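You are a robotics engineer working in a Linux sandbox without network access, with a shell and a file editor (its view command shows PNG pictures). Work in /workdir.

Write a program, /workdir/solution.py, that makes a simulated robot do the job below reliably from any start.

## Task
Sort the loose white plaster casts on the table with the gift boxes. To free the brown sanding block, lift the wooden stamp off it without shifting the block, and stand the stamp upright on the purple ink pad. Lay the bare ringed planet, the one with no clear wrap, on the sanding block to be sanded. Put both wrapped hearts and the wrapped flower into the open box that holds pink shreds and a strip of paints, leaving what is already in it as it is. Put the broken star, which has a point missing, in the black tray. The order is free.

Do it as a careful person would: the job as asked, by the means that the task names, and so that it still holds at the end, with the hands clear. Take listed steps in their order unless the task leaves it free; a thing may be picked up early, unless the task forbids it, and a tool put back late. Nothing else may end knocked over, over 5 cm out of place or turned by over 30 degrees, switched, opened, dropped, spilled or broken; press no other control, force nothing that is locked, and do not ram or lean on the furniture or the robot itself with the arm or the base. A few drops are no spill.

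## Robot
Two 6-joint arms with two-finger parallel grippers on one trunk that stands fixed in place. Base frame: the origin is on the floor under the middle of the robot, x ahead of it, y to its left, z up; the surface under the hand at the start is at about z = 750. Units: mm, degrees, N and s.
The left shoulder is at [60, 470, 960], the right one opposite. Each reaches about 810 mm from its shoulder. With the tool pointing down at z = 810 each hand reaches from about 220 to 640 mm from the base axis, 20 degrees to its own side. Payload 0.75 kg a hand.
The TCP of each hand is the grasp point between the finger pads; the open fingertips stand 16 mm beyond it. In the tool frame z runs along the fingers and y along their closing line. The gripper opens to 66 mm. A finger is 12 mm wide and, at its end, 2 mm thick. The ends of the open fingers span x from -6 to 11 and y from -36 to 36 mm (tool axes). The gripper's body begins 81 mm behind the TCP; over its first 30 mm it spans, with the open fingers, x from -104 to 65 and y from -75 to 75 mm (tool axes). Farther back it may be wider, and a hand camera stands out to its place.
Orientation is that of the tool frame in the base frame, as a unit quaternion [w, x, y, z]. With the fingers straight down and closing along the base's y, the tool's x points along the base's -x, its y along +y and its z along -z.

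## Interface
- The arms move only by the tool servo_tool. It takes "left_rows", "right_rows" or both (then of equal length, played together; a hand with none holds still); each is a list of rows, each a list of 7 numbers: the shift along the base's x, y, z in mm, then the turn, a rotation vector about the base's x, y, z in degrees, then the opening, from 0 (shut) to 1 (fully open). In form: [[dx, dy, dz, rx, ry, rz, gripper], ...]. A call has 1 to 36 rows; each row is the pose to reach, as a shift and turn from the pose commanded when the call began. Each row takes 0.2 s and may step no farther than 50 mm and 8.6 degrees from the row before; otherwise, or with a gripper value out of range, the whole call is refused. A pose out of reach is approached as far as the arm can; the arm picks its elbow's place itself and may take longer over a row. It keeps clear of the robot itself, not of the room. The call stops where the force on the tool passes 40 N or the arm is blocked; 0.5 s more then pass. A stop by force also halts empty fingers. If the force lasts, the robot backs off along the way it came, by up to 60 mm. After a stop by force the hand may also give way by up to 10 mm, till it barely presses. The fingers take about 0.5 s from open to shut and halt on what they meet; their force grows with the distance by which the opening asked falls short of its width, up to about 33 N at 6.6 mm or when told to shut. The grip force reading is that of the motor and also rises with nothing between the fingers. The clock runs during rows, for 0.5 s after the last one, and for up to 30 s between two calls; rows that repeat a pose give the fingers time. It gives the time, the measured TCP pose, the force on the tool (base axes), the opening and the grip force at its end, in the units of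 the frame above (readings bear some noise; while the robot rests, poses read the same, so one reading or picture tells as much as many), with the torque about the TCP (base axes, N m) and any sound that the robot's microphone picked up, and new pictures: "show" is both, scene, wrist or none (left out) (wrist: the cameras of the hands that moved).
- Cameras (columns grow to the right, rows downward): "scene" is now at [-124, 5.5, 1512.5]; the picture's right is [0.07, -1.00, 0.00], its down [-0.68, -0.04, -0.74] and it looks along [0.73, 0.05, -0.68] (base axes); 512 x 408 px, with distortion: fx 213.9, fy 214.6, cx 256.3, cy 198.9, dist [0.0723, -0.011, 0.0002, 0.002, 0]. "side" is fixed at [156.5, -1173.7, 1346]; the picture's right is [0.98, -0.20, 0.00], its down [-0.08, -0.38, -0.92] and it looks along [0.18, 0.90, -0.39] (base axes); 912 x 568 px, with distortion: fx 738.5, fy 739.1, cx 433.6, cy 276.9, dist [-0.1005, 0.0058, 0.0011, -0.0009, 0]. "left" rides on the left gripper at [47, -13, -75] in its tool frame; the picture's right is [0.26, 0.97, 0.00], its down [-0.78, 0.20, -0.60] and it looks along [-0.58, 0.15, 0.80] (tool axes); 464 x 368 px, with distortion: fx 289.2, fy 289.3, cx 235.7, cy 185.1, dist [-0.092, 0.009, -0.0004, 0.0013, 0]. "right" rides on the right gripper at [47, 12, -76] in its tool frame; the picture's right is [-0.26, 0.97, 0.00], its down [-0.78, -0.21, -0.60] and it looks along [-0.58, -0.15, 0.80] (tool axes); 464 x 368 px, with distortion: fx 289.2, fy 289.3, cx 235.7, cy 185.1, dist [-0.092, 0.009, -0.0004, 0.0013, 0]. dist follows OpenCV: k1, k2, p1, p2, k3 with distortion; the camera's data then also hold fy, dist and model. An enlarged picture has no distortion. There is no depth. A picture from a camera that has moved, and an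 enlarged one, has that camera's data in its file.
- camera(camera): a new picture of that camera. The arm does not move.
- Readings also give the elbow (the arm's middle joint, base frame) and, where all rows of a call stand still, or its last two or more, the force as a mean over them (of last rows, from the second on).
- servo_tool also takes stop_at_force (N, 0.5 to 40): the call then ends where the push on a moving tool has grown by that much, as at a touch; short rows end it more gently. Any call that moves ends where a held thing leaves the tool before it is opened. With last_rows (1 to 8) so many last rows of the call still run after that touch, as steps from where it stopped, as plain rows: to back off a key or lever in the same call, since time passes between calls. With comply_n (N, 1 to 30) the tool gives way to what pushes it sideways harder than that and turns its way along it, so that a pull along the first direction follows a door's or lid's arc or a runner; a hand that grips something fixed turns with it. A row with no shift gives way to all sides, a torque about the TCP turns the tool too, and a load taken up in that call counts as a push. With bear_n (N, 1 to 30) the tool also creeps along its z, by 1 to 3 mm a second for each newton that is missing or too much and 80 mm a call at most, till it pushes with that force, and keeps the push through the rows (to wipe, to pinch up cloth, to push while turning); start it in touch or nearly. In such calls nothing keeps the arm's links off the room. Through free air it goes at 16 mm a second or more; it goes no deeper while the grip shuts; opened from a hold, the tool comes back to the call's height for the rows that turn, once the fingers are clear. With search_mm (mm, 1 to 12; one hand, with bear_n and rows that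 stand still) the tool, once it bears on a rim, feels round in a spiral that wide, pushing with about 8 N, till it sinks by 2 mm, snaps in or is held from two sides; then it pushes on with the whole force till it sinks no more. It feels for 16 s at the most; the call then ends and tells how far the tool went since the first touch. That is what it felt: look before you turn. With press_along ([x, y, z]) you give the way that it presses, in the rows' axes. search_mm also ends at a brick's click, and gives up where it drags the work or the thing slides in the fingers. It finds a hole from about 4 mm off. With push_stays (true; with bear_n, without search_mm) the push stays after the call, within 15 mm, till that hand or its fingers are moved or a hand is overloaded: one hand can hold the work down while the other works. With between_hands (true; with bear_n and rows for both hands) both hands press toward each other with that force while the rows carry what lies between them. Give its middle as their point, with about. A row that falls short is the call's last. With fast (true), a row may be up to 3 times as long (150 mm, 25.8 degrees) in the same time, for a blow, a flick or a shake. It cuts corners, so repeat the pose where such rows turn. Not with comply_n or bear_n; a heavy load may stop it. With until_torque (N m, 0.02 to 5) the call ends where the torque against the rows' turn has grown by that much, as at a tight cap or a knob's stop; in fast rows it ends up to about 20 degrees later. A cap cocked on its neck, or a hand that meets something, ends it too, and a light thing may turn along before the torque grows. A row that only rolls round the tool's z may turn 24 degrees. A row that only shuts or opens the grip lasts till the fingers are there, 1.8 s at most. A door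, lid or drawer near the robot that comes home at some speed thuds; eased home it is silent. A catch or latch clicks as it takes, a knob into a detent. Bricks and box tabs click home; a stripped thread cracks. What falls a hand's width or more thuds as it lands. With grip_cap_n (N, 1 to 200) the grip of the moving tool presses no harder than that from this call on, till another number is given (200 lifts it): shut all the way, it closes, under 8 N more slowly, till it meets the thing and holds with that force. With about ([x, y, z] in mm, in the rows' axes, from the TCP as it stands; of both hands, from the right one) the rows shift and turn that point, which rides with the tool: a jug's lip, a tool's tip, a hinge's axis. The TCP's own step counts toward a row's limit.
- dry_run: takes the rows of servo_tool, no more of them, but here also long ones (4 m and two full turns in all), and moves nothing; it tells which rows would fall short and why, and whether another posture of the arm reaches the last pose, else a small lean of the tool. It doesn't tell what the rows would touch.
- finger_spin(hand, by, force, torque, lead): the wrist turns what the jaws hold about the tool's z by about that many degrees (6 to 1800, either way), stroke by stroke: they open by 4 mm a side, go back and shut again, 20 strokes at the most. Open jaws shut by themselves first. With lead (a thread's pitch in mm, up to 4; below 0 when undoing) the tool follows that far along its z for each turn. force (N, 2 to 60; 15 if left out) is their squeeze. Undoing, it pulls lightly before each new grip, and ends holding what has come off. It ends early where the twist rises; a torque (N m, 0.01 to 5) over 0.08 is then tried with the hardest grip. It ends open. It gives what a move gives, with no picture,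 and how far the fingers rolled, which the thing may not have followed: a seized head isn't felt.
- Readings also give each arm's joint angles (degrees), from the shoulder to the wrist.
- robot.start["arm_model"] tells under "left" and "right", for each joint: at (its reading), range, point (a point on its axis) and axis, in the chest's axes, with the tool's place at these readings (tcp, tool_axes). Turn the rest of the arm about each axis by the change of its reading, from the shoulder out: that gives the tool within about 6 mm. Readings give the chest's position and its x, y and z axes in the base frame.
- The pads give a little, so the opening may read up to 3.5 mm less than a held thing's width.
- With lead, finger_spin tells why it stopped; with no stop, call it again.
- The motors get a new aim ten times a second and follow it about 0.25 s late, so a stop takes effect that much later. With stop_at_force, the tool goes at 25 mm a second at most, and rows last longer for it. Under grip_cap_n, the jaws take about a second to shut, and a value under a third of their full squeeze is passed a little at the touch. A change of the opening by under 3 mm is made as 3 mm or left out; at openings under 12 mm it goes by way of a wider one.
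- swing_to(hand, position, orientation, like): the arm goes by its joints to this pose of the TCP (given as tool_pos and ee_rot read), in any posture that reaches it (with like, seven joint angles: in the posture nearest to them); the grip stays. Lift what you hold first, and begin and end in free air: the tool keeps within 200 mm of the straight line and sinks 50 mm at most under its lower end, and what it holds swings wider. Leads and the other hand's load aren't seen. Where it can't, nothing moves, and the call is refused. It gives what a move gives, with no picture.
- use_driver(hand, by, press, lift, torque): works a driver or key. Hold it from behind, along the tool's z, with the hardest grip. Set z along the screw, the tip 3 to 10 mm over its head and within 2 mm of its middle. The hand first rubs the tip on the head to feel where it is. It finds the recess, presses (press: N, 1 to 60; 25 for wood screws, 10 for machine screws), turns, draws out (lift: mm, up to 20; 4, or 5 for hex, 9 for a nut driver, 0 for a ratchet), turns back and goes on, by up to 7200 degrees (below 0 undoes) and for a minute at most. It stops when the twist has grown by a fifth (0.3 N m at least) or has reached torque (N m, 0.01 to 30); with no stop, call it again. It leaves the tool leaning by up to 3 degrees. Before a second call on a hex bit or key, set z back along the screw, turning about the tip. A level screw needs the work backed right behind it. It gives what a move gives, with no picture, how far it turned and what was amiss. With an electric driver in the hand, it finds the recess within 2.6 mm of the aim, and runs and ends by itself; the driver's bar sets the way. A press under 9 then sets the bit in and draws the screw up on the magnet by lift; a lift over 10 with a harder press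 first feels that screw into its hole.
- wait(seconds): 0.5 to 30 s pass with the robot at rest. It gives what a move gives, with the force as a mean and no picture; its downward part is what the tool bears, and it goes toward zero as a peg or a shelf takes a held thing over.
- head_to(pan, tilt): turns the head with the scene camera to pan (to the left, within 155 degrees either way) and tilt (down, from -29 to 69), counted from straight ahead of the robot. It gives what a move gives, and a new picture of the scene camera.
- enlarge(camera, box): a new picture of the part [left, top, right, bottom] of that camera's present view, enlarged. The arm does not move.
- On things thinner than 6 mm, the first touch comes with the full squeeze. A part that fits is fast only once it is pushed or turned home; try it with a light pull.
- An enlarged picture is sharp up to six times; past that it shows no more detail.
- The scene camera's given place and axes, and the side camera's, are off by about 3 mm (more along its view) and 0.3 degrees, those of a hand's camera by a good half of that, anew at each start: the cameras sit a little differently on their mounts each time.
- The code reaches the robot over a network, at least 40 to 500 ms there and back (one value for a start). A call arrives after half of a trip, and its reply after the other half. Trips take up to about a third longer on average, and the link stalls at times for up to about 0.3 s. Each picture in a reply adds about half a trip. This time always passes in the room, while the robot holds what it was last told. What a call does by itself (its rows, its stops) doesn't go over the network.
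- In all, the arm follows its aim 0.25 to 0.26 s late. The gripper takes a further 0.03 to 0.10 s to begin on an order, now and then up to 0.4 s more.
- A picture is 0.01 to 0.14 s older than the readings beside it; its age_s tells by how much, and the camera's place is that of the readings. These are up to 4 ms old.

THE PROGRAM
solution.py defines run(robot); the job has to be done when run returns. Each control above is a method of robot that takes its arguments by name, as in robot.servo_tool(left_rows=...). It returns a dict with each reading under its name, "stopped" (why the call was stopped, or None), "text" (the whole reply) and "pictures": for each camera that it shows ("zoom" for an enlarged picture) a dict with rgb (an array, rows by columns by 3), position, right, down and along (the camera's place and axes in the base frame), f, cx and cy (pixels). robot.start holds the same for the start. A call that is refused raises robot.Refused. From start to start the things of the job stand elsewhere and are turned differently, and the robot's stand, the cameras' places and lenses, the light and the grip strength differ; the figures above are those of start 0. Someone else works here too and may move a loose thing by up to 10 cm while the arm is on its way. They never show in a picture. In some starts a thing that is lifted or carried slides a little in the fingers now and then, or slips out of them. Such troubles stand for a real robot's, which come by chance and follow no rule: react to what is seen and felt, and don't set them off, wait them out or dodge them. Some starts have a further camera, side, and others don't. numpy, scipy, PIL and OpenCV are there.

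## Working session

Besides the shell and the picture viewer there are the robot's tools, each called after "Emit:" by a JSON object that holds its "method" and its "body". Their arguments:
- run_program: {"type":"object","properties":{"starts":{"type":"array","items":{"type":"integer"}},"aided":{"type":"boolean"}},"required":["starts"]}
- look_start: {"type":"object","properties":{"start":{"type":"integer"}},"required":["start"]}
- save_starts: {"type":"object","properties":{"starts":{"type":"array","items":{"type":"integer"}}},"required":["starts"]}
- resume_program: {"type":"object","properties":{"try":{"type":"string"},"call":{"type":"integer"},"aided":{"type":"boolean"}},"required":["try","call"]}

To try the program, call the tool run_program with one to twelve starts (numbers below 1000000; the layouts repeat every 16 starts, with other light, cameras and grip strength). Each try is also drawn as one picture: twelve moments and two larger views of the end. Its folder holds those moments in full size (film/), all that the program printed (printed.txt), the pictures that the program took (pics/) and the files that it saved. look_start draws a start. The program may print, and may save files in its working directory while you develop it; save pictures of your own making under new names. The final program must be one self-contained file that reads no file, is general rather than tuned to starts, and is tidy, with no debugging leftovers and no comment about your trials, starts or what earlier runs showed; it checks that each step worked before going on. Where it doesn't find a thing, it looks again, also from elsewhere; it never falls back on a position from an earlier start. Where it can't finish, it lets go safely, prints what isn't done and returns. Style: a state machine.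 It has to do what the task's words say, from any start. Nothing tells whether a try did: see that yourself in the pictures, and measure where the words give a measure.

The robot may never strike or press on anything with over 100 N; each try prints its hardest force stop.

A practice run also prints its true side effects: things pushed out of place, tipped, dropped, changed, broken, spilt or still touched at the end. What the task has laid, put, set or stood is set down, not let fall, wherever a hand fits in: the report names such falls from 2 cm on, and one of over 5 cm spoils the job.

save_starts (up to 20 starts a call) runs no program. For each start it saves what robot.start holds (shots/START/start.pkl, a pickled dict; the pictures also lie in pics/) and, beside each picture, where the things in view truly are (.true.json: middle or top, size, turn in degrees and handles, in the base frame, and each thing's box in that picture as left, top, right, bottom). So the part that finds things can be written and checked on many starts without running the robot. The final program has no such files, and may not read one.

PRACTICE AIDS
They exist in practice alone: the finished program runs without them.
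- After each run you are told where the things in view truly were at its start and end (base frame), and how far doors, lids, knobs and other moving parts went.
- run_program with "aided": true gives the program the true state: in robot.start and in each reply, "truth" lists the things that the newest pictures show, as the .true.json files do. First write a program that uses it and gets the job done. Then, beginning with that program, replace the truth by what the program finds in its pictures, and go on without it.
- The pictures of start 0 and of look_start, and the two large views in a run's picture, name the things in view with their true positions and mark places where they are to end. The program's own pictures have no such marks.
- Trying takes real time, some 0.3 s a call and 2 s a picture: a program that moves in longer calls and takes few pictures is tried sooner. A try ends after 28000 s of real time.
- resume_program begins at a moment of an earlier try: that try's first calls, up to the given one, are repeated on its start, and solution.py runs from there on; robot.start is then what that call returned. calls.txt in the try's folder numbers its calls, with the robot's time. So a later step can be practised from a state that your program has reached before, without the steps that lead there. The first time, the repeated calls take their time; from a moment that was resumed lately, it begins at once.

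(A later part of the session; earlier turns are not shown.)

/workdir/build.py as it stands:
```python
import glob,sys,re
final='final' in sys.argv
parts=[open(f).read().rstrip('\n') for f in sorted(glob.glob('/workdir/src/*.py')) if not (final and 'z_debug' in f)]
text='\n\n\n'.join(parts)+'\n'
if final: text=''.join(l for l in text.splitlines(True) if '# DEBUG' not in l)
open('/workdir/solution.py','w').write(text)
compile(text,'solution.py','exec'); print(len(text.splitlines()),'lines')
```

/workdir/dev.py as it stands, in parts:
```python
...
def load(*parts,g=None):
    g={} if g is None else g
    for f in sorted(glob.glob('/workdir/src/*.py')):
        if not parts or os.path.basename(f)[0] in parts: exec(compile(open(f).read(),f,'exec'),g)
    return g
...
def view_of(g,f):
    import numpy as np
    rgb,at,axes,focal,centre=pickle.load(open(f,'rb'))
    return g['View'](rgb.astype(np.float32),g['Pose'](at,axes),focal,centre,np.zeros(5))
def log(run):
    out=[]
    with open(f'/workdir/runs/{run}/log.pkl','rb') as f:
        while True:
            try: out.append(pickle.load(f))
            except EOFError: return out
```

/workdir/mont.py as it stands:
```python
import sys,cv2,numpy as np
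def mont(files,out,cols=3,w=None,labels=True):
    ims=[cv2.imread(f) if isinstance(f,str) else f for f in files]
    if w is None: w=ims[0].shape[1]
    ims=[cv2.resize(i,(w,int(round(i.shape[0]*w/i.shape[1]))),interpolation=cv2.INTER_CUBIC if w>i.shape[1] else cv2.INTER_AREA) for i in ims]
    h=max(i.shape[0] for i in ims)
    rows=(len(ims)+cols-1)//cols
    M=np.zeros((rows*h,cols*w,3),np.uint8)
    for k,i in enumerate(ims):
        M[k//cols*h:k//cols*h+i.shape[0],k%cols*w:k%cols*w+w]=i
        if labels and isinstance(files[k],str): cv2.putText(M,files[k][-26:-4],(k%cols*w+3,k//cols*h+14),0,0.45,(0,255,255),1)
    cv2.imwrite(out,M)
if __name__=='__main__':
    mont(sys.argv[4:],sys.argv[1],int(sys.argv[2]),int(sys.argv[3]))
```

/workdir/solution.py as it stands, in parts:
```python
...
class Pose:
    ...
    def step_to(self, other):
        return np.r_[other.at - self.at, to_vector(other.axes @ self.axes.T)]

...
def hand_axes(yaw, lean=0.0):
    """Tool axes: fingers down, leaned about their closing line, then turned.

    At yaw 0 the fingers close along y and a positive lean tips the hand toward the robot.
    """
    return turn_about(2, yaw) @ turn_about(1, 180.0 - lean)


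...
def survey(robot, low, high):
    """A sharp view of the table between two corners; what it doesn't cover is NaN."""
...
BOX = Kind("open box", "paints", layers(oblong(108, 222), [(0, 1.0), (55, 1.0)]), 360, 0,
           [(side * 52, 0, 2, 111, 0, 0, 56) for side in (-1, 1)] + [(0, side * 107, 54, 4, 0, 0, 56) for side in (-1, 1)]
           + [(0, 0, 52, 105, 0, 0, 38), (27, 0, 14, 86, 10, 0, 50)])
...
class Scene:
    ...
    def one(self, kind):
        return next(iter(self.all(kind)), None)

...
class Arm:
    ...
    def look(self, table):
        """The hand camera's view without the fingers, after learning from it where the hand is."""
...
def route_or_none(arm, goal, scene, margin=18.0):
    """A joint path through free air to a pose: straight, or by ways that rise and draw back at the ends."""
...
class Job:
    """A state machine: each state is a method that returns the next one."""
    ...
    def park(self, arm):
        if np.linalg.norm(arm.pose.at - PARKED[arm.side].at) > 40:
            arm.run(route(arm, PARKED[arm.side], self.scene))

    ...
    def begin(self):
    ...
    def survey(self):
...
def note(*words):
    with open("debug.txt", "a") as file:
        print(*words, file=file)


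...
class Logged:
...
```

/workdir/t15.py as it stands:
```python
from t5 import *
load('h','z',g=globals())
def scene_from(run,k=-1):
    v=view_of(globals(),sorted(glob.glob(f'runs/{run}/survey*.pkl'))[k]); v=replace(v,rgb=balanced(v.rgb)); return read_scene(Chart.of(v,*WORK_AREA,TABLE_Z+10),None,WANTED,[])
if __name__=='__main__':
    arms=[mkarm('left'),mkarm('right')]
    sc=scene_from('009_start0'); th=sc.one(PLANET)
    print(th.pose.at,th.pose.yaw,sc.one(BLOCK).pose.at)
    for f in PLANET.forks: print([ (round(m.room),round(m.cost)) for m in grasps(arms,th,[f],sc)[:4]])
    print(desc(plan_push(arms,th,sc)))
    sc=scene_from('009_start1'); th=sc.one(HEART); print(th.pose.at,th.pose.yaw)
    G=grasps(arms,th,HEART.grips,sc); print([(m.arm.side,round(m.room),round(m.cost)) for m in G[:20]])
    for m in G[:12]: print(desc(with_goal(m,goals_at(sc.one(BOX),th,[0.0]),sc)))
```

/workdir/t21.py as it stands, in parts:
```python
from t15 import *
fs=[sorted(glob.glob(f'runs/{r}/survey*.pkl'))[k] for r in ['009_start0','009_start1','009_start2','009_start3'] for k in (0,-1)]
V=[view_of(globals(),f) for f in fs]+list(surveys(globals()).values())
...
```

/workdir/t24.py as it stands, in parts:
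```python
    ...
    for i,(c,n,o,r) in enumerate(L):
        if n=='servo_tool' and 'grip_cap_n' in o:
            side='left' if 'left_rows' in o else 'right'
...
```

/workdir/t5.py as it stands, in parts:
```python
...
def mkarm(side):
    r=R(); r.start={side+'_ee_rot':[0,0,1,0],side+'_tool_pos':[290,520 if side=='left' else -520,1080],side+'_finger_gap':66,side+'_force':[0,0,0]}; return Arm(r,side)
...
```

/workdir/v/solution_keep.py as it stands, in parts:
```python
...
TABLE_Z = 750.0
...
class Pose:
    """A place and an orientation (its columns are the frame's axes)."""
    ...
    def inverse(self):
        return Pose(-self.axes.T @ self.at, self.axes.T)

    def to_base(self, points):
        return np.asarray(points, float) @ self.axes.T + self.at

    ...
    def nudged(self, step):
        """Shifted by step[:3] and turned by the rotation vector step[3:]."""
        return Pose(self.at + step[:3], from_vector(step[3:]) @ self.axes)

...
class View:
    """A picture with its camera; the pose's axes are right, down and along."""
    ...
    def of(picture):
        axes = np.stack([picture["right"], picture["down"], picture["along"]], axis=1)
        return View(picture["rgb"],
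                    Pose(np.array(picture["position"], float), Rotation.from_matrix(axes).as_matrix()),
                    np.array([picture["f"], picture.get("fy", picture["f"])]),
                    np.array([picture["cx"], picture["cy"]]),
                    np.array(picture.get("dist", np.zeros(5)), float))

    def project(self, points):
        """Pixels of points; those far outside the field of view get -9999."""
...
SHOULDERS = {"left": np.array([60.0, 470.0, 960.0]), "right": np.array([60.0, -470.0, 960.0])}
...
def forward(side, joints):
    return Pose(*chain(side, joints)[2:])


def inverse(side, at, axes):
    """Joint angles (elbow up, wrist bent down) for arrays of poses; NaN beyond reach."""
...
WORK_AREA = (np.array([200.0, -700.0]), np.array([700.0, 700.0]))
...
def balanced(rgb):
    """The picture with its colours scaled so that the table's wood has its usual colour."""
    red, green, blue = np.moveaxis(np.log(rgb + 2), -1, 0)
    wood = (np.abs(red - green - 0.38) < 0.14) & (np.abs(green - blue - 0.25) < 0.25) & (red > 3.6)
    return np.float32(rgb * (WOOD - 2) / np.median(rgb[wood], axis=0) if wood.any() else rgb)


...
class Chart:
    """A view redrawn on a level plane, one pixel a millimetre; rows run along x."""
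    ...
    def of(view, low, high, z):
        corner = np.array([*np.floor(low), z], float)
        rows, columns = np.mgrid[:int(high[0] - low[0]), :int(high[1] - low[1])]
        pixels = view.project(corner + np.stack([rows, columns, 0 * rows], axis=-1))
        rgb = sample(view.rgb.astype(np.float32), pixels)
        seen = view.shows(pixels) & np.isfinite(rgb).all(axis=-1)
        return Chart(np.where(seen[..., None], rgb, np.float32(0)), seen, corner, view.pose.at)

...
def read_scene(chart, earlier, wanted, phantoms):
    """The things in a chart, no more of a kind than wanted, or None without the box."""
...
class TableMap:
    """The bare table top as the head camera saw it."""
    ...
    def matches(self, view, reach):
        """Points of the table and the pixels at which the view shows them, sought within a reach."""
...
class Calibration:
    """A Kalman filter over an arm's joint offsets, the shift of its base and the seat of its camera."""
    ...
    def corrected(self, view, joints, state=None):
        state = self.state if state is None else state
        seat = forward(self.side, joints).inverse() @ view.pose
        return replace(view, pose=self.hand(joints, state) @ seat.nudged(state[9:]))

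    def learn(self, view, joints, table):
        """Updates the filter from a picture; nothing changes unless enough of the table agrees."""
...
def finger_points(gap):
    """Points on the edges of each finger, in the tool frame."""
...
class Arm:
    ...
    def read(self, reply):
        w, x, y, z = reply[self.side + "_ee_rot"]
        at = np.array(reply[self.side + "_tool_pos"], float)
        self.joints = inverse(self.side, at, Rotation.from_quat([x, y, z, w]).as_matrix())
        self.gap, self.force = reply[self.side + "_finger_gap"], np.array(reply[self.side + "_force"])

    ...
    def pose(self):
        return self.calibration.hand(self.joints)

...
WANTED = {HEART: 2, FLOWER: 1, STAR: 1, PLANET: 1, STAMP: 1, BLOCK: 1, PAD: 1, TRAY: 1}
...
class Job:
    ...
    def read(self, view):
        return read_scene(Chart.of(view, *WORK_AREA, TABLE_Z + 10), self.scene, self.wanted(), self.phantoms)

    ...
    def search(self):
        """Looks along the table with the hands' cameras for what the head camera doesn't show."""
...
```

```bash
cd /workdir; cat > t25.py <<'E'
from t15 import *
import warnings; warnings.filterwarnings('ignore')
from scipy.optimize import least_squares
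def pic(f):
    d=json.load(open(f[:-3]+'json')); d['rgb']=cv2.imread(f)[...,::-1].copy(); return View.of(d)
def pictures(run):
    """(side, view, joints, gap) of every wrist picture"""
    L=log(run); out=[]; last={}
    files={s:sorted(glob.glob(f'runs/{run}/pics/*_{s}.png'))[1:] for s in ('left','right')}
    for c,n,o,r in L:
        if n=='servo_tool': last=r
        if n=='camera' and o['camera'] in files and files[o['camera']]:
            s=o['camera']; a=mkarm(s); a.read(last); out.append((s,pic(files[s].pop(0)),a.joints,a.gap,c))
    return out
def masked(view,side,joints,gap):
    rgb=np.float32(view.rgb)
    for finger in finger_points(gap):
        px=view.project(forward(side,joints).to_base(finger)); cv2.fillConvexPoly(rgb,cv2.convexHull(np.int32(px[px[:,0]>-9999])),(np.nan,)*3)
    return replace(view,rgb=rgb)
if __name__=='__main__':
  D={}
  for run in sys.argv[1:]:
    v=view_of(globals(),sorted(glob.glob(f'runs/{run}/survey*.pkl'))[0]); v=replace(v,rgb=balanced(v.rgb))
    sc=read_scene(Chart.of(v,*WORK_AREA,TABLE_Z+10),None,WANTED,[]); tab=TableMap(v,sc)
    cal={s:Calibration(s) for s in SHOULDERS}; seen=[]
    for s,view,q,gap,c in pictures(run):
        if any(s==s2 and np.abs(q-q2).max()<4 for s2,q2 in seen): continue
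        seen.append((s,q)); view=masked(view,s,q,gap)
        ok=cal[s].learn(view,q,tab); g=cal[s].corrected(view,q)
        if not ok: continue
        P,X=tab.matches(g,3); k=np.linalg.norm(g.project(P)-X,axis=1)<2.5
        D.setdefault((run,s),[]).append((c,q,P[k],X[k],view.pose.at,view.pose.axes,view.focal,view.centre,view.dist))
  pickle.dump(D,open('v/pics_%s.pkl'%sys.argv[1],'wb'))
E
(python3 t25.py 009_start0 009_start1 009_start2 009_start3 & python3 t25.py 010_start4 010_start5 010_start6 010_start7; wait)
cat > t26.py <<'E'
from t25 import *
D={}
for f in glob.glob('v/pics_*.pkl'): D.update(pickle.load(open(f,'rb')))
SH={'009_start0':(-1.9,.5),'009_start1':(-5.3,1.9),'009_start2':(-3.8,1.1),'009_start3':(-1.6,7),'010_start4':(-7.9,.7),'010_start5':(-4.3,5.3),'010_start6':(-2.4,-4.4),'010_start7':(-5.1,-.7)}
if __name__=='__main__':
 for (run,s),items in sorted(D.items()):
    if len(items)<6 or run not in sys.argv: continue
    print(run,s)
    for c,q,P,X,at,axes,fo,ce,di in items:
        v=View(None,Pose(at,axes),fo,ce,di)
        r=least_squares(lambda x:(replace(v,pose=v.pose.nudged(x)).project(P)-X).ravel(),np.zeros(6),loss='soft_l1')
        hand=v.pose.nudged(r.x)@v.pose.inverse()@forward(s,q)
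        q2=inverse(s,hand.at-[*SH[run],0],hand.axes)
        print('  %3d n%4d q'%(c,len(P)),np.round(q).astype(int),'dq',q2-q,'dTCP',hand.at-forward(s,q).at)
E
python3 t26.py 009_start0 010_start4 010_start5
```

```text
009_start0 left
   16 n 209 q [  0  -7 123   0  70   0] dq [-1.1 -1.5  1.3  2.1 -1.7  0.7] dTCP [-2.7  2.3  1. ]
   18 n 198 q [  7 -14 138 -12  52  61] dq [-1.9 -0.7  0.4  3.1 -1.4 -1. ] dTCP [-1.1  1.1  0.1]
   20 n 123 q [ -3  -8 135   4  54 -78] dq [-1.6 -0.2  0.1  2.4 -1.  -0.2] dTCP [ 1.9 -0.6  1.2]
   60 n  37 q [  -7    1  137   -9   36 -148] dq [-1.  -0.4 -0.6  1.7 -0.1  0.6] dTCP [ 2.7 -1.9  4.1]
   75 n  57 q [  -7    2  136   -8   36 -152] dq [ 0.2 -1.2  0.3 -0.5 -0.8  4. ] dTCP [1.4 0.2 5.4]
  104 n  36 q [-64  47  58  20  86  63] dq [-1.1 -2.1  2.1  2.1 -0.7  0.3] dTCP [-5.6  0.3 11.9]
  182 n 169 q [   4   -1  155   92   17 -124] dq [-1.5 -0.2 -0.1  0.2 -0.1  2.3] dTCP [ 1.7 -6.8  1.4]
009_start0 right
   23 n1123 q [ 32   1 112   3  71  31] dq [ 0.1  0.4 -0.1  0.1  0.8 -1.9] dTCP [-4.4  0.4 -1.2]
   25 n 558 q [ 34  -6 130   4  46 -18] dq [ 0.1  0.6 -0.2 -0.1  0.7 -1.7] dTCP [-3.5 -0.3 -2.6]
   27 n 388 q [ 37   2 122  -6  57 112] dq [ 0.2  0.8 -0.7  0.1  1.2 -1.8] dTCP [-3.1  0.5 -1.5]
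   31 n 408 q [ 26   5 130  -9  48 -45] dq [-0.1  0.6 -0.6  0.3  1.5 -2.2] dTCP [-3.5 -0.7 -0.4]
   36 n  60 q [ 26  37  85  -9  58 -77] dq [-0.4  0.7 -0.8  0.4  1.3 -2.7] dTCP [-2.  -2.4 -2. ]
   38 n  33 q [ 27  40  86 -10  54 -76] dq [-0.3  0.5 -0.6  0.1  1.2 -2.3] dTCP [-2.6 -2.8 -1.5]
  153 n 273 q [55 24 85 -8 70 99] dq [-0.2  0.8 -1.   0.1  1.5 -2.3] dTCP [-1.5 -1.1 -1.8]
010_start4 left
   16 n 174 q [-24   6 107  -2  72 -23] dq [ 0.9  0.6 -1.9 -1.5  1.8 -0.3] dTCP [-4.  -0.6  5.4]
   18 n 224 q [-25  -1 125  -5  47  31] dq [ 0.7 -0.3 -0.1 -1.4  0.  -0.3] dTCP [-6.4  0.5  2.8]
   20 n 157 q [ -29    7  117    7   58 -101] dq [ 0.4  0.2 -0.6 -1.3  0.4 -0.6] dTCP [-6.8 -1.6  1. ]
  164 n 107 q [-17   9 126  15  36 131] dq [ 0.6 -0.6  0.1 -1.4 -0.  -0.1] dTCP [-7.8  1.5  2.7]
  173 n  31 q [-16  22 127  22  23 123] dq [ 0.9 -0.6  0.4 -2.7 -0.5  1.3] dTCP [-8.2  2.7  2.1]
  184 n 185 q [ -32    7  147   92   26 -132] dq [ 0.5 -0.8  0.  -4.6 -1.   3. ] dTCP [-11.7   2.4   0. ]
  203 n 141 q [-25  10 124  -4  39  31] dq [ 0.5 -0.2 -0.5 -1.3  0.7 -0.8] dTCP [-6.4 -0.   3.1]
010_start4 right
   23 n 952 q [  5   0 113   0  71   5] dq [ 0.2  1.  -1.2 -1.8  1.   2.8] dTCP [-4.8 -3.7  0.1]
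   25 n 263 q [  0  -7 131  12  49 -58] dq [ 0.2  1.  -0.9 -1.6  0.7  2.7] dTCP [-6.4 -2.1 -2.2]
   27 n 255 q [  9  -1 126  -4  54  80] dq [ 0.4  1.6 -1.7 -2.1  1.5  3.2] dTCP [-3.1 -2.7 -0.6]
   46 n  55 q [ 26   7 110   7  55 -38] dq [-0.2  0.9 -1.8 -1.1  2.6  2.1] dTCP [-5.4 -2.   2.2]
   64 n 628 q [  5  11 122   1  46  22] dq [ 0.4  0.7 -1.  -1.8  1.   3. ] dTCP [-5.8 -1.5 -0.6]
   69 n 147 q [ 6 35 88  1 55 23] dq [ 0.5  0.7 -1.7 -1.5  2.4  2.7] dTCP [-7.3  0.2  1.7]
   71 n 125 q [ 6 39 89  2 51 22] dq [ 0.4  0.5 -1.1 -1.6  1.6  2.5] dTCP [-7.8  0.   0.1]
   82 n 143 q [  7  16 116  28  48  72] dq [ 0.3  0.9 -1.1 -2.   1.1  3.3] dTCP [-7.6 -0.6 -2.8]
  112 n 220 q [ 13  14 116  12  49  85] dq [ 0.4  1.1 -1.2 -2.3  1.1  3.5] dTCP [-5.9 -1.6 -2.9]
  127 n 151 q [ 12  12 119   2  47 -16] dq [ 0.1  0.7 -0.8 -1.5  0.8  2.4] dTCP [-6.3 -2.  -1.2]
  132 n  69 q [ 29  23 108   2  49  62] dq [ 0.3  0.8 -0.9 -1.8  0.9  3. ] dTCP [-5.8 -0.9 -2. ]
010_start5 left
   16 n 155 q [-31  -8 123  -3  69 -30] dq [ 1.4  0.3  0.1 -2.  -0.7  3.8] dTCP [-1.8  4.3 -1.3]
   18 n 146 q [-31 -12 135  -3  48  19] dq [ 1.   1.5 -1.4 -2.   0.2  3.2] dTCP [ 1.4  1.5 -0.7]
   20 n 225 q [ -37   -4  129    8   57 -113] dq [ 1.3  0.3 -0.  -2.  -0.4  3.5] dTCP [-3.9  5.1 -1.7]
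  193 n 162 q [ -45    5  135   24   52 -137] dq [ 1.5  0.2 -0.4 -2.4  0.1  4.2] dTCP [-4.8  6.5 -1.2]
  202 n  93 q [ -39   17  139   33   38 -146] dq [ 1.4 -0.3 -0.3 -3.3  0.3  5.3] dTCP [-6.2  6.9  0.3]
  213 n 109 q [-36   0 138  18  47  55] dq [ 0.5  0.8 -0.9 -2.2  0.2  3.2] dTCP [-3.8  1.4 -1.4]
  233 n  93 q [ -32   -1  158 -136   16  151] dq [ 0.5  0.  -1.3  4.3 -2.5 -4. ] dTCP [ 1.6  8.3 -0.3]
  250 n  29 q [-37   4 132   2  44 126] dq [-0.8  1.1 -2.3 -0.2  2.9  0.6] dTCP [-3.5 -0.4  2.9]
  266 n  27 q [-37  -1 138  11  36 133] dq [ 0.6  1.2 -1.5 -3.   1.4  3.9] dTCP [-3.2  1.6 -1. ]
010_start5 right
   23 n1081 q [  7 -15 130   1  70   7] dq [ 0.5 -0.1  0.6  0.3 -1.6 -0.5] dTCP [-2.7  8.7 -2.8]
   25 n 340 q [  0 -18 141   9  52 -54] dq [ 0.6 -0.3  1.   0.  -2.1 -0.4] dTCP [-3.5  7.  -3.1]
   27 n 350 q [ 10 -13 139  -6  55  85] dq [ 0.6  0.3  0.3  0.5 -1.7 -0.3] dTCP [-1.2 10.  -2.3]
   48 n  39 q [ 44  -1 120 -10  60 -97] dq [ 0.8  0.2  0.4 -0.6 -1.7  0.8] dTCP [-3.9 10.5 -2.6]
   67 n 269 q [  4  -1 139  -6  51 -24] dq [ 0.7 -0.2  0.8  0.2 -1.7 -0.2] dTCP [-3.7  9.2 -2.5]
  147 n  85 q [  9  25 108  -4  56 -15] dq [ 0.8 -0.3  1.1 -0.2 -1.6  0.2] dTCP [-6.  10.1 -2.2]
  149 n  59 q [  9  29 108  -4  51 -15] dq [ 1.   0.   1.8 -0.9 -4.3  0.8] dTCP [-3.2 10.7 -7.2]
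  160 n 173 q [ 10   2 137  30  43  75] dq [ 0.5  0.3  0.7  0.8 -2.3 -1.1] dTCP [-2.4  6.7 -3.7]
  175 n  65 q [  8  29 104  12  82  17] dq [ 0.9  0.   1.  -0.1 -2.3  0.2] dTCP [-5.4  9.7 -6.5]
```

```bash
cd /workdir; sed -i 's/len(items)<6 or //' t26.py; python3 t26.py 010_start7 010_start6
```

```text
010_start6 left
   16 n 191 q [-13 -15 130  -1  70 -13] dq [ 1.8 -1.   0.3 -2.9 -1.9  2. ] dTCP [ 2.6 -7.5  2.7]
   18 n 210 q [ -9 -18 143  -6  50  46] dq [ 0.4 -0.9  0.3 -1.5 -2.1 -0.5] dTCP [ 4.2 -7.   3.3]
   20 n 166 q [-18 -12 138   8  56 -91] dq [-0.3 -1.8  1.9 -1.9 -3.9 -0.6] dTCP [ -1.9 -12.5  -1.6]
010_start6 right
   23 n1146 q [ 27 -10 125   3  70  26] dq [ 1.   0.4  0.2 -1.6 -1.4 -2.4] dTCP [ 0.9 -3.5 -3.6]
   25 n 508 q [ 24 -15 138   8  48 -26] dq [ 1.8  0.5  0.3 -2.1 -1.7 -1.3] dTCP [-1.4 -1.  -3.7]
   27 n 371 q [ 31  -7 132  -4  57 108] dq [ 0.6  0.3  0.3 -1.9 -1.2 -2.6] dTCP [ 0.9 -5.4 -2.5]
   31 n 300 q [ 53  12 103  -3  66  98] dq [ 0.3  0.8 -0.5 -1.9 -0.8 -2.8] dTCP [ 3.5 -2.5 -3.2]
010_start7 left
   16 n 167 q [-24   6 107  -2  72 -24] dq [ 0.2  1.2 -3.   1.8  3.8  0.7] dTCP [0.4 4.8 7.3]
   18 n 195 q [-24  -2 127  -7  44  29] dq [-1.7  0.1 -0.2  4.1  0.4 -2.3] dTCP [-6.2 -0.2 -0.6]
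   20 n 207 q [ -28    6  118    3   56 -101] dq [-2.3  0.4 -0.8  3.5  1.1 -2.6] dTCP [-5.3 -4.5  1.9]
010_start7 right
   23 n 955 q [  4   0 113   1  72   5] dq [ 2.8  1.3 -1.7 -6.1  0.8 -2.3] dTCP [ 2.1 -4.6  1.2]
   25 n 303 q [ -2  -7 132  16  49 -53] dq [ 3.2  1.2 -1.6 -6.5  0.7 -1.5] dTCP [-2.5 -0.8 -1.9]
   27 n 286 q [  6  -2 127   0  54  85] dq [ 2.9  1.4 -1.7 -6.5  1.1 -2. ] dTCP [ 2.1 -3.3  1.1]
```

```bash
cd /workdir; python3 mont.py v/m.png 3 520 $(ls runs/010_start6/pics/*_left.png | tail -1) $(ls runs/010_start6/d*_look.jpg | tail -1) $(ls runs/010_start6/pics/*_left.png | sed -n 2,4p) ; python3 - <<'E'
from dev import *
import numpy as np
np.set_printoptions(precision=1,suppress=True,linewidth=200)
L=log('010_start6')
for c,n,o,r in L[-5:]:
    print(c,n,{k:(v if 'rows' not in k else (len(v),np.array(v[-1]))) for k,v in o.items()}, r.get('left_tool_pos'), r.get('left_joint angles'), r['stopped'])
L=log('010_start7')
for c,n,o,r in L[-4:]:
    print(c,n,{k:(v if 'rows' not in k else (len(v),np.array(v[-1]))) for k,v in o.items()}, r.get('right_tool_pos'), r.get('right_joint angles'), r['stopped'])
E
```

```text
46 enlarge {'camera': 'scene', 'box': [364, 160, 480, 252]} None None None
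47 servo_tool {'left_rows': (2, array([0., 0., 0., 0., 0., 0., 1.])), 'grip_cap_n': 20.0} [283.9, 526.5, 1085.0] [-12.3, -22.6, 0.0, 108.0, -2.1, 96.9, -12.4] None
48 servo_tool {'left_rows': (30, array([  30.5, -531.4, -210. ,   22.7,   14.2, -128. ,    1. ]))} [312.8, -5.3, 875.0] [69.1, 54.1, 0.0, 41.4, -19.7, 97.1, -61.4] None
49 camera {'camera': 'left'} None None None
50 servo_tool {'left_rows': (9, array([-10.5, -10.2,  52.1,  -0.4,  -0.2,   0.1,   1. ]))} [303.6, -13.3, 922.5] [70.3, 56.1, 0.0, 28.5, -20.4, 107.7, -63.9] None
75 camera {'camera': 'right'} None None None
76 servo_tool {'right_rows': (9, array([ -2.3,  -0.2, -30.4,  -0.3,  -0.1,  -0.2,   0. ]))} [351.2, 125.6, 829.9] [67.7, 61.6, 0.0, 35.9, -14.2, 61.7, 51.1] stopped in row 4 (right hand): the force on the tool passed its limit at 40 N (the readings are from after the stop); the commanded pose is now the measured one
77 servo_tool {'right_rows': (22, array([  4.2,   5.1, -50.1,   1.5,  -0.9,  -0.8,   0. ]))} [361.9, 135.6, 807.4] [67.4, 63.9, 0.0, 37.0, -16.5, 54.3, 54.2] None
78 servo_tool {'right_rows': (2, array([0. , 0. , 0. , 0. , 0. , 0. , 0.9])), 'grip_cap_n': 20.0} [360.8, 135.4, 804.0] [67.4, 64.1, 0.0, 37.2, -16.2, 54.2, 54.5] None
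```

View /workdir/v/m.png

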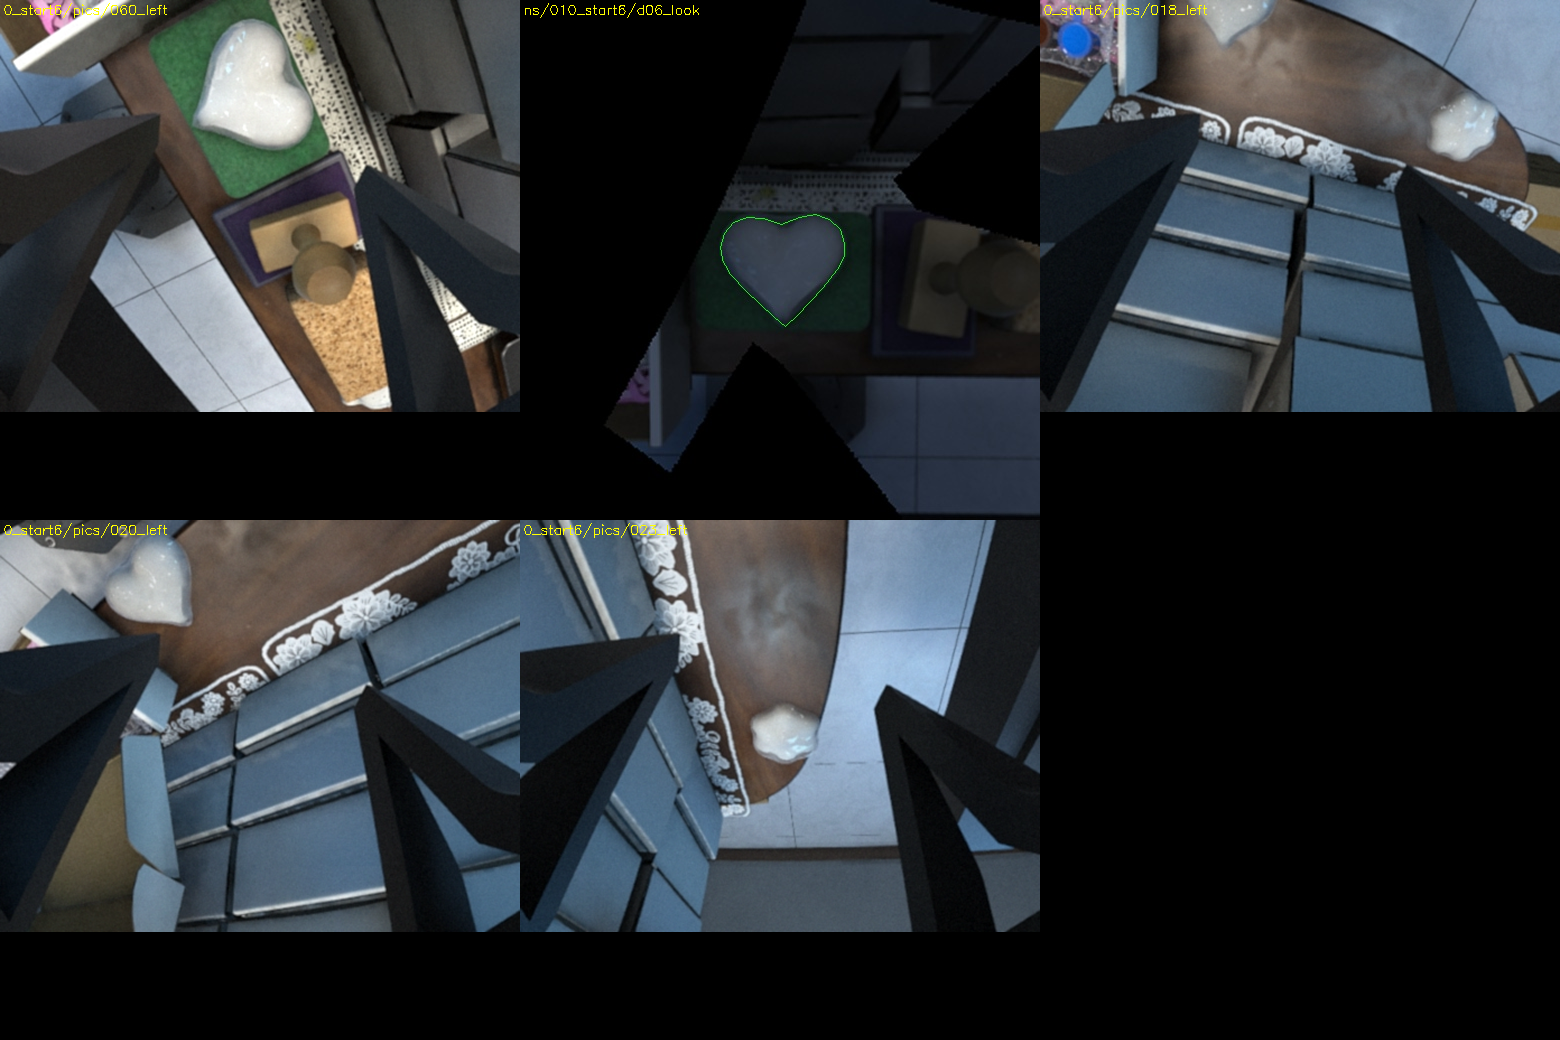

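```bash
cd /workdir; python3 - <<'E'
import glob,re
out=[]
for run in sorted(glob.glob('runs/009_*')+glob.glob('runs/010_*')):
    looks=[l for l in open(run+'/debug.txt') if l.startswith('  look')]
    files=sorted(glob.glob(run+'/d*_look.jpg'))
    for l,f in zip(looks,files):
        if re.search('block|pad|tray',l): out.append(f); print(f[5:],re.sub(' +',' ',l)[:75].strip())
open('v/l.txt','w').write(' '.join(out[-12:]))
E
python3 mont.py v/m.png 4 400 $(cat v/l.txt)
```

```text
009_start0/d03_look.jpg look black tray shift [ 2.5 -3. ] turn 1 score 0.58 pics 5 call 36
009_start0/d27_look.jpg look ink pad shift [1.5 0.5] turn 1 score 0.41 pics 6 call 158
009_start1/d03_look.jpg look black tray shift [3.5 0.5] turn 0 score 0.48 pics 5 call 36
009_start1/d07_look.jpg look ink pad shift [0. 0.] turn 1 score 0.36 pics 6 call 54
009_start1/d23_look.jpg look sanding block shift [-1.2 7. ] turn 0 score 0.16 pics 8 call 142
009_start2/d03_look.jpg look black tray shift [ 0.5 -0.5] turn 4 score 0.43 pics 5 call 36
009_start2/d16_look.jpg look ink pad shift [-0.5 -0.5] turn -1 score 0.41 pics 8 call 99
009_start3/d03_look.jpg look black tray shift [2.5 0.5] turn 1 score 0.50 pics 5 call 36
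010_start4/d06_look.jpg look ink pad shift [ 1.5 -4. ] turn 1 score 0.47 pics 4 gain [ 91 96 104]
010_start4/d10_look.jpg look black tray shift [ 0. -0.5] turn 1 score 0.43 pics 6 gain [82 86 92]
010_start4/d23_look.jpg look sanding block shift [ 2.5 -2.5] turn 1 score 0.27 pics 11 gain [93 97
010_start4/d27_look.jpg look sanding block shift [ 3. -2.5] turn 2 score 0.26 pics 13 gain [87 90
010_start5/d06_look.jpg look ink pad shift [ 0. -4.5] turn 0 score 0.59 pics 4 gain [66 67 68] cal
010_start5/d25_look.jpg look black tray shift [ 1. -0.5] turn 0 score 0.62 pics 11 gain [96 95 91]
010_start5/d32_look.jpg look sanding block shift [ 3.5 -0.5] turn 2 score 0.46 pics 13 gain [97 97
010_start6/d03_look.jpg look ink pad shift [5.5 0.5] turn 1 score 0.44 pics 4 gain [70 68 69] call
```

View /workdir/v/m.png

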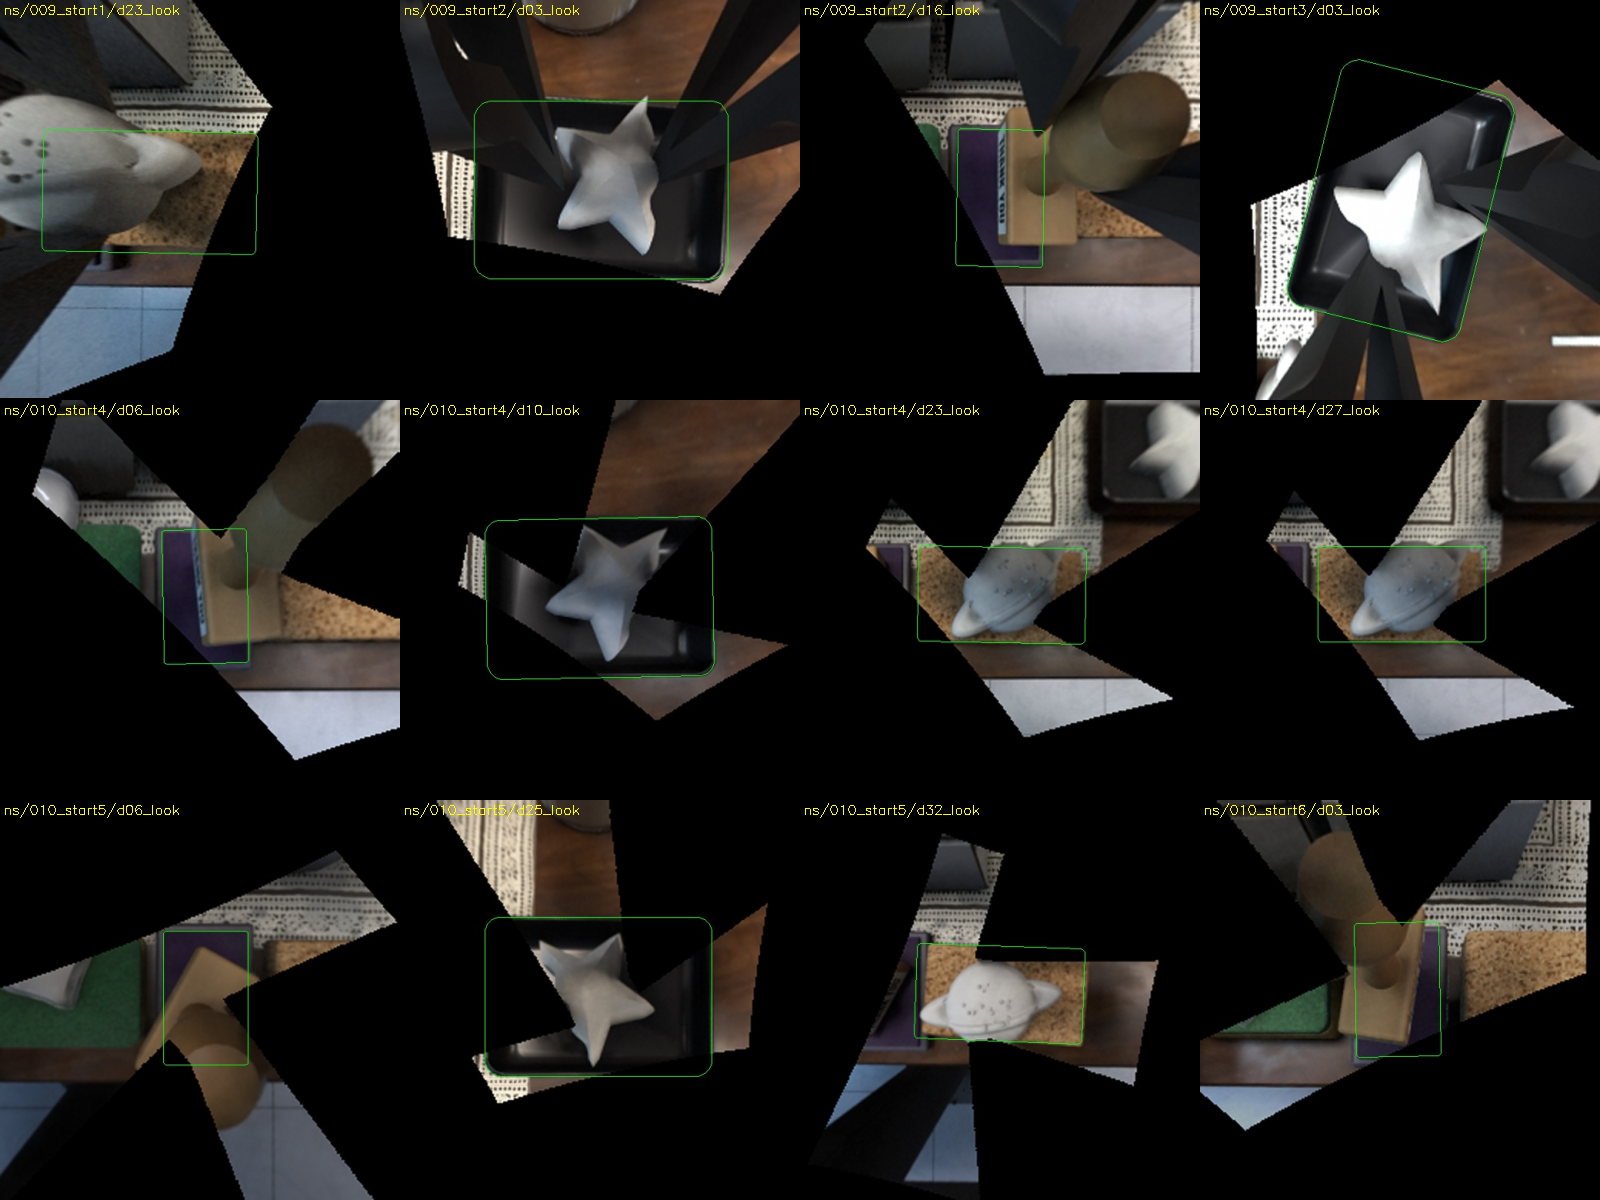

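```bash
cd /workdir; cat > x5.py <<'E'

def run(robot):
    robot = Logged(robot)
    job = Job(robot)
    job.begin(); job.survey()
    x, y, _ = job.scene.one(BOX).pose.at
    P = {'right': [(4,-520,940,0,-5),(-21,-520,900,50,10),(-12,-520,890,-70,5),(200,-640,900,-90,0),(230,-620,900,180,-25),(230,-620,900,0,28),(40,-560,900,0,-28),(40,-560,900,180,-25),
                   (40,-560,900,90,25),(40,-560,900,-90,25),(40,-560,900,90,-25),(40,-560,900,-90,-25),(-15,-300,950,-100,0),(-15,-200,950,-80,0),(-15,-160,930,-90,-15),(-15,0,960,90,25),(-15,120,930,70,28)],
         'left': [(4,240,940,0,-5),(-21,240,900,-50,10),(-12,240,890,70,5),(-20,330,900,-90,0),(-20,300,900,0,25),(-20,280,900,90,25),(-20,280,900,90,-25),(-20,280,900,-90,25),(-20,280,900,-90,-25),(-20,90,950,100,0),(-20,0,960,80,0),(-20,-60,960,90,10)]}
    for arm in job.arms:
        for ahead, across, z, yaw, lean in P[arm.side]:
            pose = Pose(np.array([max(x + ahead, 280), y + across, z]), hand_axes(yaw, lean))
            path = route_or_none(arm, pose, job.scene)
            if path is None:
                note('skip', arm.side, ahead, across, yaw, lean); continue
            try:
                arm.run(path[np.sort(np.r_[0, np.arange(len(path))])] if False else np.r_[[(arm.joints+path[0])/2], path])
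            except (Trouble, robot.Refused) as t:
                note('trouble', t); continue
            n = arm.calibration.pictures; before = arm.pose
            arm.look(job.table)
            note(arm.side, ahead, across, yaw, lean, 'learnt', arm.calibration.pictures - n, before.step_to(arm.pose), arm.calibration.state[:9])
        job.park(arm)
E
python3 build.py; cat x5.py >> solution.py
```

```text
1566 lines
```

Emit:
{"method": "run_program", "body": {"starts": [7,5], "aided": true}}

```text
start 7: the program ran to its end; ended at 178 s after 75 calls; force stops 0; side effects: none; picture: runs/015_start7/film.png
truly, at the start (base frame, mm): stamp middle [414.0, -270.0, 820.0], turned -90.0 degrees; ink pad middle [410.0, -176.0, 757.0], turned 0.0 degrees; wrapped plaster heart middle [413.0, 240.0, 760.0], turned -90.0 degrees; sample box top [382.0, 79.0, 753.0], turned -88.0 degrees; wrapped plaster flower middle [410.0, 312.0, 760.0], turned 4.0 degrees; wrapped plaster heart middle [413.0, -90.0, 793.0], turned -90.0 degrees; plaster planet middle [415.0, -350.0, 761.0], turned 0.0 degrees; sanding block middle [415.0, -270.0, 766.0], turned -90.0 degrees; broken plaster star middle [394.0, -459.0, 759.0], turned 93.0 degrees; black tray top [530.0, -420.0, 754.0], turned -89.0 degrees; sample box tuck flap middle [476.0, 82.0, 928.0], turned to 59.0 degrees (shut 0.0, open 90.0); sample box lid middle [456.0, 81.0, 855.0], turned to 115.0 degrees (shut 0.0, open 150.0); green paint pot lid middle [409.0, 66.0, 797.0], turned to -0.0 degrees (shut 0.0, open 160.0); yellow paint pot lid middle [408.0, 95.0, 797.0], turned to -0.0 degrees (shut 0.0, open 160.0); orange paint pot lid middle [409.0, 38.0, 797.0], turned to -0.0 degrees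 (shut 0.0, open 160.0); brown paint pot lid middle [407.0, 123.0, 797.0], turned to -0.0 degrees (shut 0.0, open 160.0)
truly, at the end (base frame, mm): stamp middle [414.0, -270.0, 820.0], turned -90.0 degrees; ink pad middle [410.0, -176.0, 757.0], turned 0.0 degrees; wrapped plaster heart middle [413.0, 240.0, 760.0], turned -90.0 degrees; sample box top [382.0, 79.0, 753.0], turned -88.0 degrees; wrapped plaster flower middle [410.0, 312.0, 760.0], turned 4.0 degrees; wrapped plaster heart middle [413.0, -90.0, 793.0], turned -90.0 degrees; plaster planet middle [415.0, -350.0, 761.0], turned 0.0 degrees; sanding block middle [415.0, -270.0, 766.0], turned -90.0 degrees; broken plaster star middle [394.0, -459.0, 759.0], turned 93.0 degrees; black tray top [530.0, -420.0, 754.0], turned -89.0 degrees; gift box lid middle [573.0, 485.0, 965.0], turned to -0.0 degrees (shut 0.0, open 150.0); gift box middle [573.0, 501.0, 948.0], turned -1.0 degrees; gift box lid middle [592.0, 402.0, 965.0], turned to -0.0 degrees (shut 0.0, open 150.0); gift box lid middle [592.0, 498.0, 909.0], turned to -0.0 degrees (shut 0.0, open 150.0); gift box middle [592.0, 514.0, 892.0], turned 1.0 degrees; gift box middle [592.0, 386.0, 948.0], turned 180.0 degrees
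truly, parts that move: sample box tuck flap turns from 0 (shut) to 90 (open) degrees: 59 at the start, 59 to 59 on the way, 59 at the end; sample box lid turns from 0 (shut) to 150 (open) degrees: 115 at the start, 115 to 115 on the way, 115 at the end; green paint pot lid turns from 0 (shut) to 160 (open) degrees: -0 at the start, -0 to -0 on the way, -0 at the end; yellow paint pot lid turns from 0 (shut) to 160 (open) degrees: -0 at the start, -0 to -0 on the way, -0 at the end; orange paint pot lid turns from 0 (shut) to 160 (open) degrees: -0 at the start, -0 to -0 on the way, -0 at the end; brown paint pot lid turns from 0 (shut) to 160 (open) degrees: -0 at the start, -0 to -0 on the way, -0 at the end; gift box lid turns from 0 (shut) to 150 (open) degrees: -0 at the start, -0 to -0 on the way, -0 at the end; gift box lid turns from 0 (shut) to 150 (open) degrees: -0 at the start, -0 to -0 on the way, -0 at the end

start 5: the program ran to its end; ended at 180 s after 75 calls; force stops 0; side effects: none; picture: runs/015_start5/film.png
truly, at the start (base frame, mm): stamp middle [314.0, -270.0, 820.0], turned -90.0 degrees; ink pad middle [310.0, -176.0, 757.0], turned 0.0 degrees; wrapped plaster heart middle [312.0, 248.0, 760.0], turned -1.0 degrees; sample box top [282.0, 79.0, 753.0], turned -88.0 degrees; wrapped plaster flower middle [286.0, 375.0, 760.0], turned 16.0 degrees; wrapped plaster heart middle [313.0, -90.0, 793.0], turned -90.0 degrees; plaster planet middle [315.0, -350.0, 761.0], turned 0.0 degrees; sanding block middle [315.0, -270.0, 766.0], turned -90.0 degrees; broken plaster star middle [281.0, -476.0, 759.0], turned 32.0 degrees; black tray top [430.0, -420.0, 754.0], turned -89.0 degrees; sample box tuck flap middle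 [376.0, 82.0, 928.0], turned to 59.0 degrees (shut 0.0, open 90.0); sample box lid middle [356.0, 81.0, 855.0], turned to 115.0 degrees (shut 0.0, open 150.0); gift box middle [503.0, 28.0, 948.0], turned -180.0 degrees; gift box lid middle [503.0, 44.0, 965.0], turned to -0.0 degrees (shut 0.0, open 150.0); gift box lid middle [506.0, 21.0, 909.0], turned to -0.0 degrees (shut 0.0, open 150.0); pink paint pot lid middle [310.0, 9.0, 797.0], turned to -0.0 degrees (shut 0.0, open 160.0)
truly, at the end (base frame, mm): stamp middle [314.0, -270.0, 820.0], turned -90.0 degrees; ink pad middle [310.0, -176.0, 757.0], turned 0.0 degrees; wrapped plaster heart middle [312.0, 248.0, 760.0], turned -1.0 degrees; sample box top [282.0, 79.0, 753.0], turned -88.0 degrees; wrapped plaster flower middle [286.0, 375.0, 760.0], turned 16.0 degrees; wrapped plaster heart middle [313.0, -90.0, 793.0], turned -90.0 degrees; plaster planet middle [315.0, -350.0, 761.0], turned 0.0 degrees; sanding block middle [315.0, -270.0, 766.0], turned -90.0 degrees; broken plaster star middle [281.0, -476.0, 759.0], turned 32.0 degrees; black tray top [430.0, -420.0, 754.0], turned -89.0 degrees; gift box lid middle [473.0, 485.0, 965.0], turned to -0.0 degrees (shut 0.0, open 150.0); gift box middle [473.0, 501.0, 948.0], turned -1.0 degrees; gift box lid middle [492.0, 402.0, 965.0], turned to -0.0 degrees (shut 0.0, open 150.0); gift box lid middle [492.0, 498.0, 909.0], turned to -0.0 degrees (shut 0.0, open 150.0); gift box middle [492.0, 386.0, 948.0], turned 180.0 degrees; gift box middle [492.0, 514.0, 892.0], turned 1.0 degrees
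truly, parts that move: sample box tuck flap turns from 0 (shut) to 90 (open) degrees: 59 at the start, 59 to 59 on the way, 59 at the end; sample box lid turns from 0 (shut) to 150 (open) degrees: 115 at the start, 115 to 115 on the way, 115 at the end; gift box lid turns from 0 (shut) to 150 (open) degrees: -0 at the start, -0 to -0 on the way, -0 at the end; gift box lid turns from 0 (shut) to 150 (open) degrees: -0 at the start, -0 to -0 on the way, -0 at the end; pink paint pot lid turns from 0 (shut) to 160 (open) degrees: -0 at the start, -0 to -0 on the way, -0 at the end; gift box lid turns from 0 (shut) to 150 (open) degrees: -0 at the start, -0 to -0 on the way, -0 at the end; gift box lid turns from 0 (shut) to 150 (open) degrees: -0 at the start, -0 to -0 on the way, -0 at the end; gift box lid turns from 0 (shut) to 150 (open) degrees: -0 at the start, -0 to -0 on the way, -0 at the end
```

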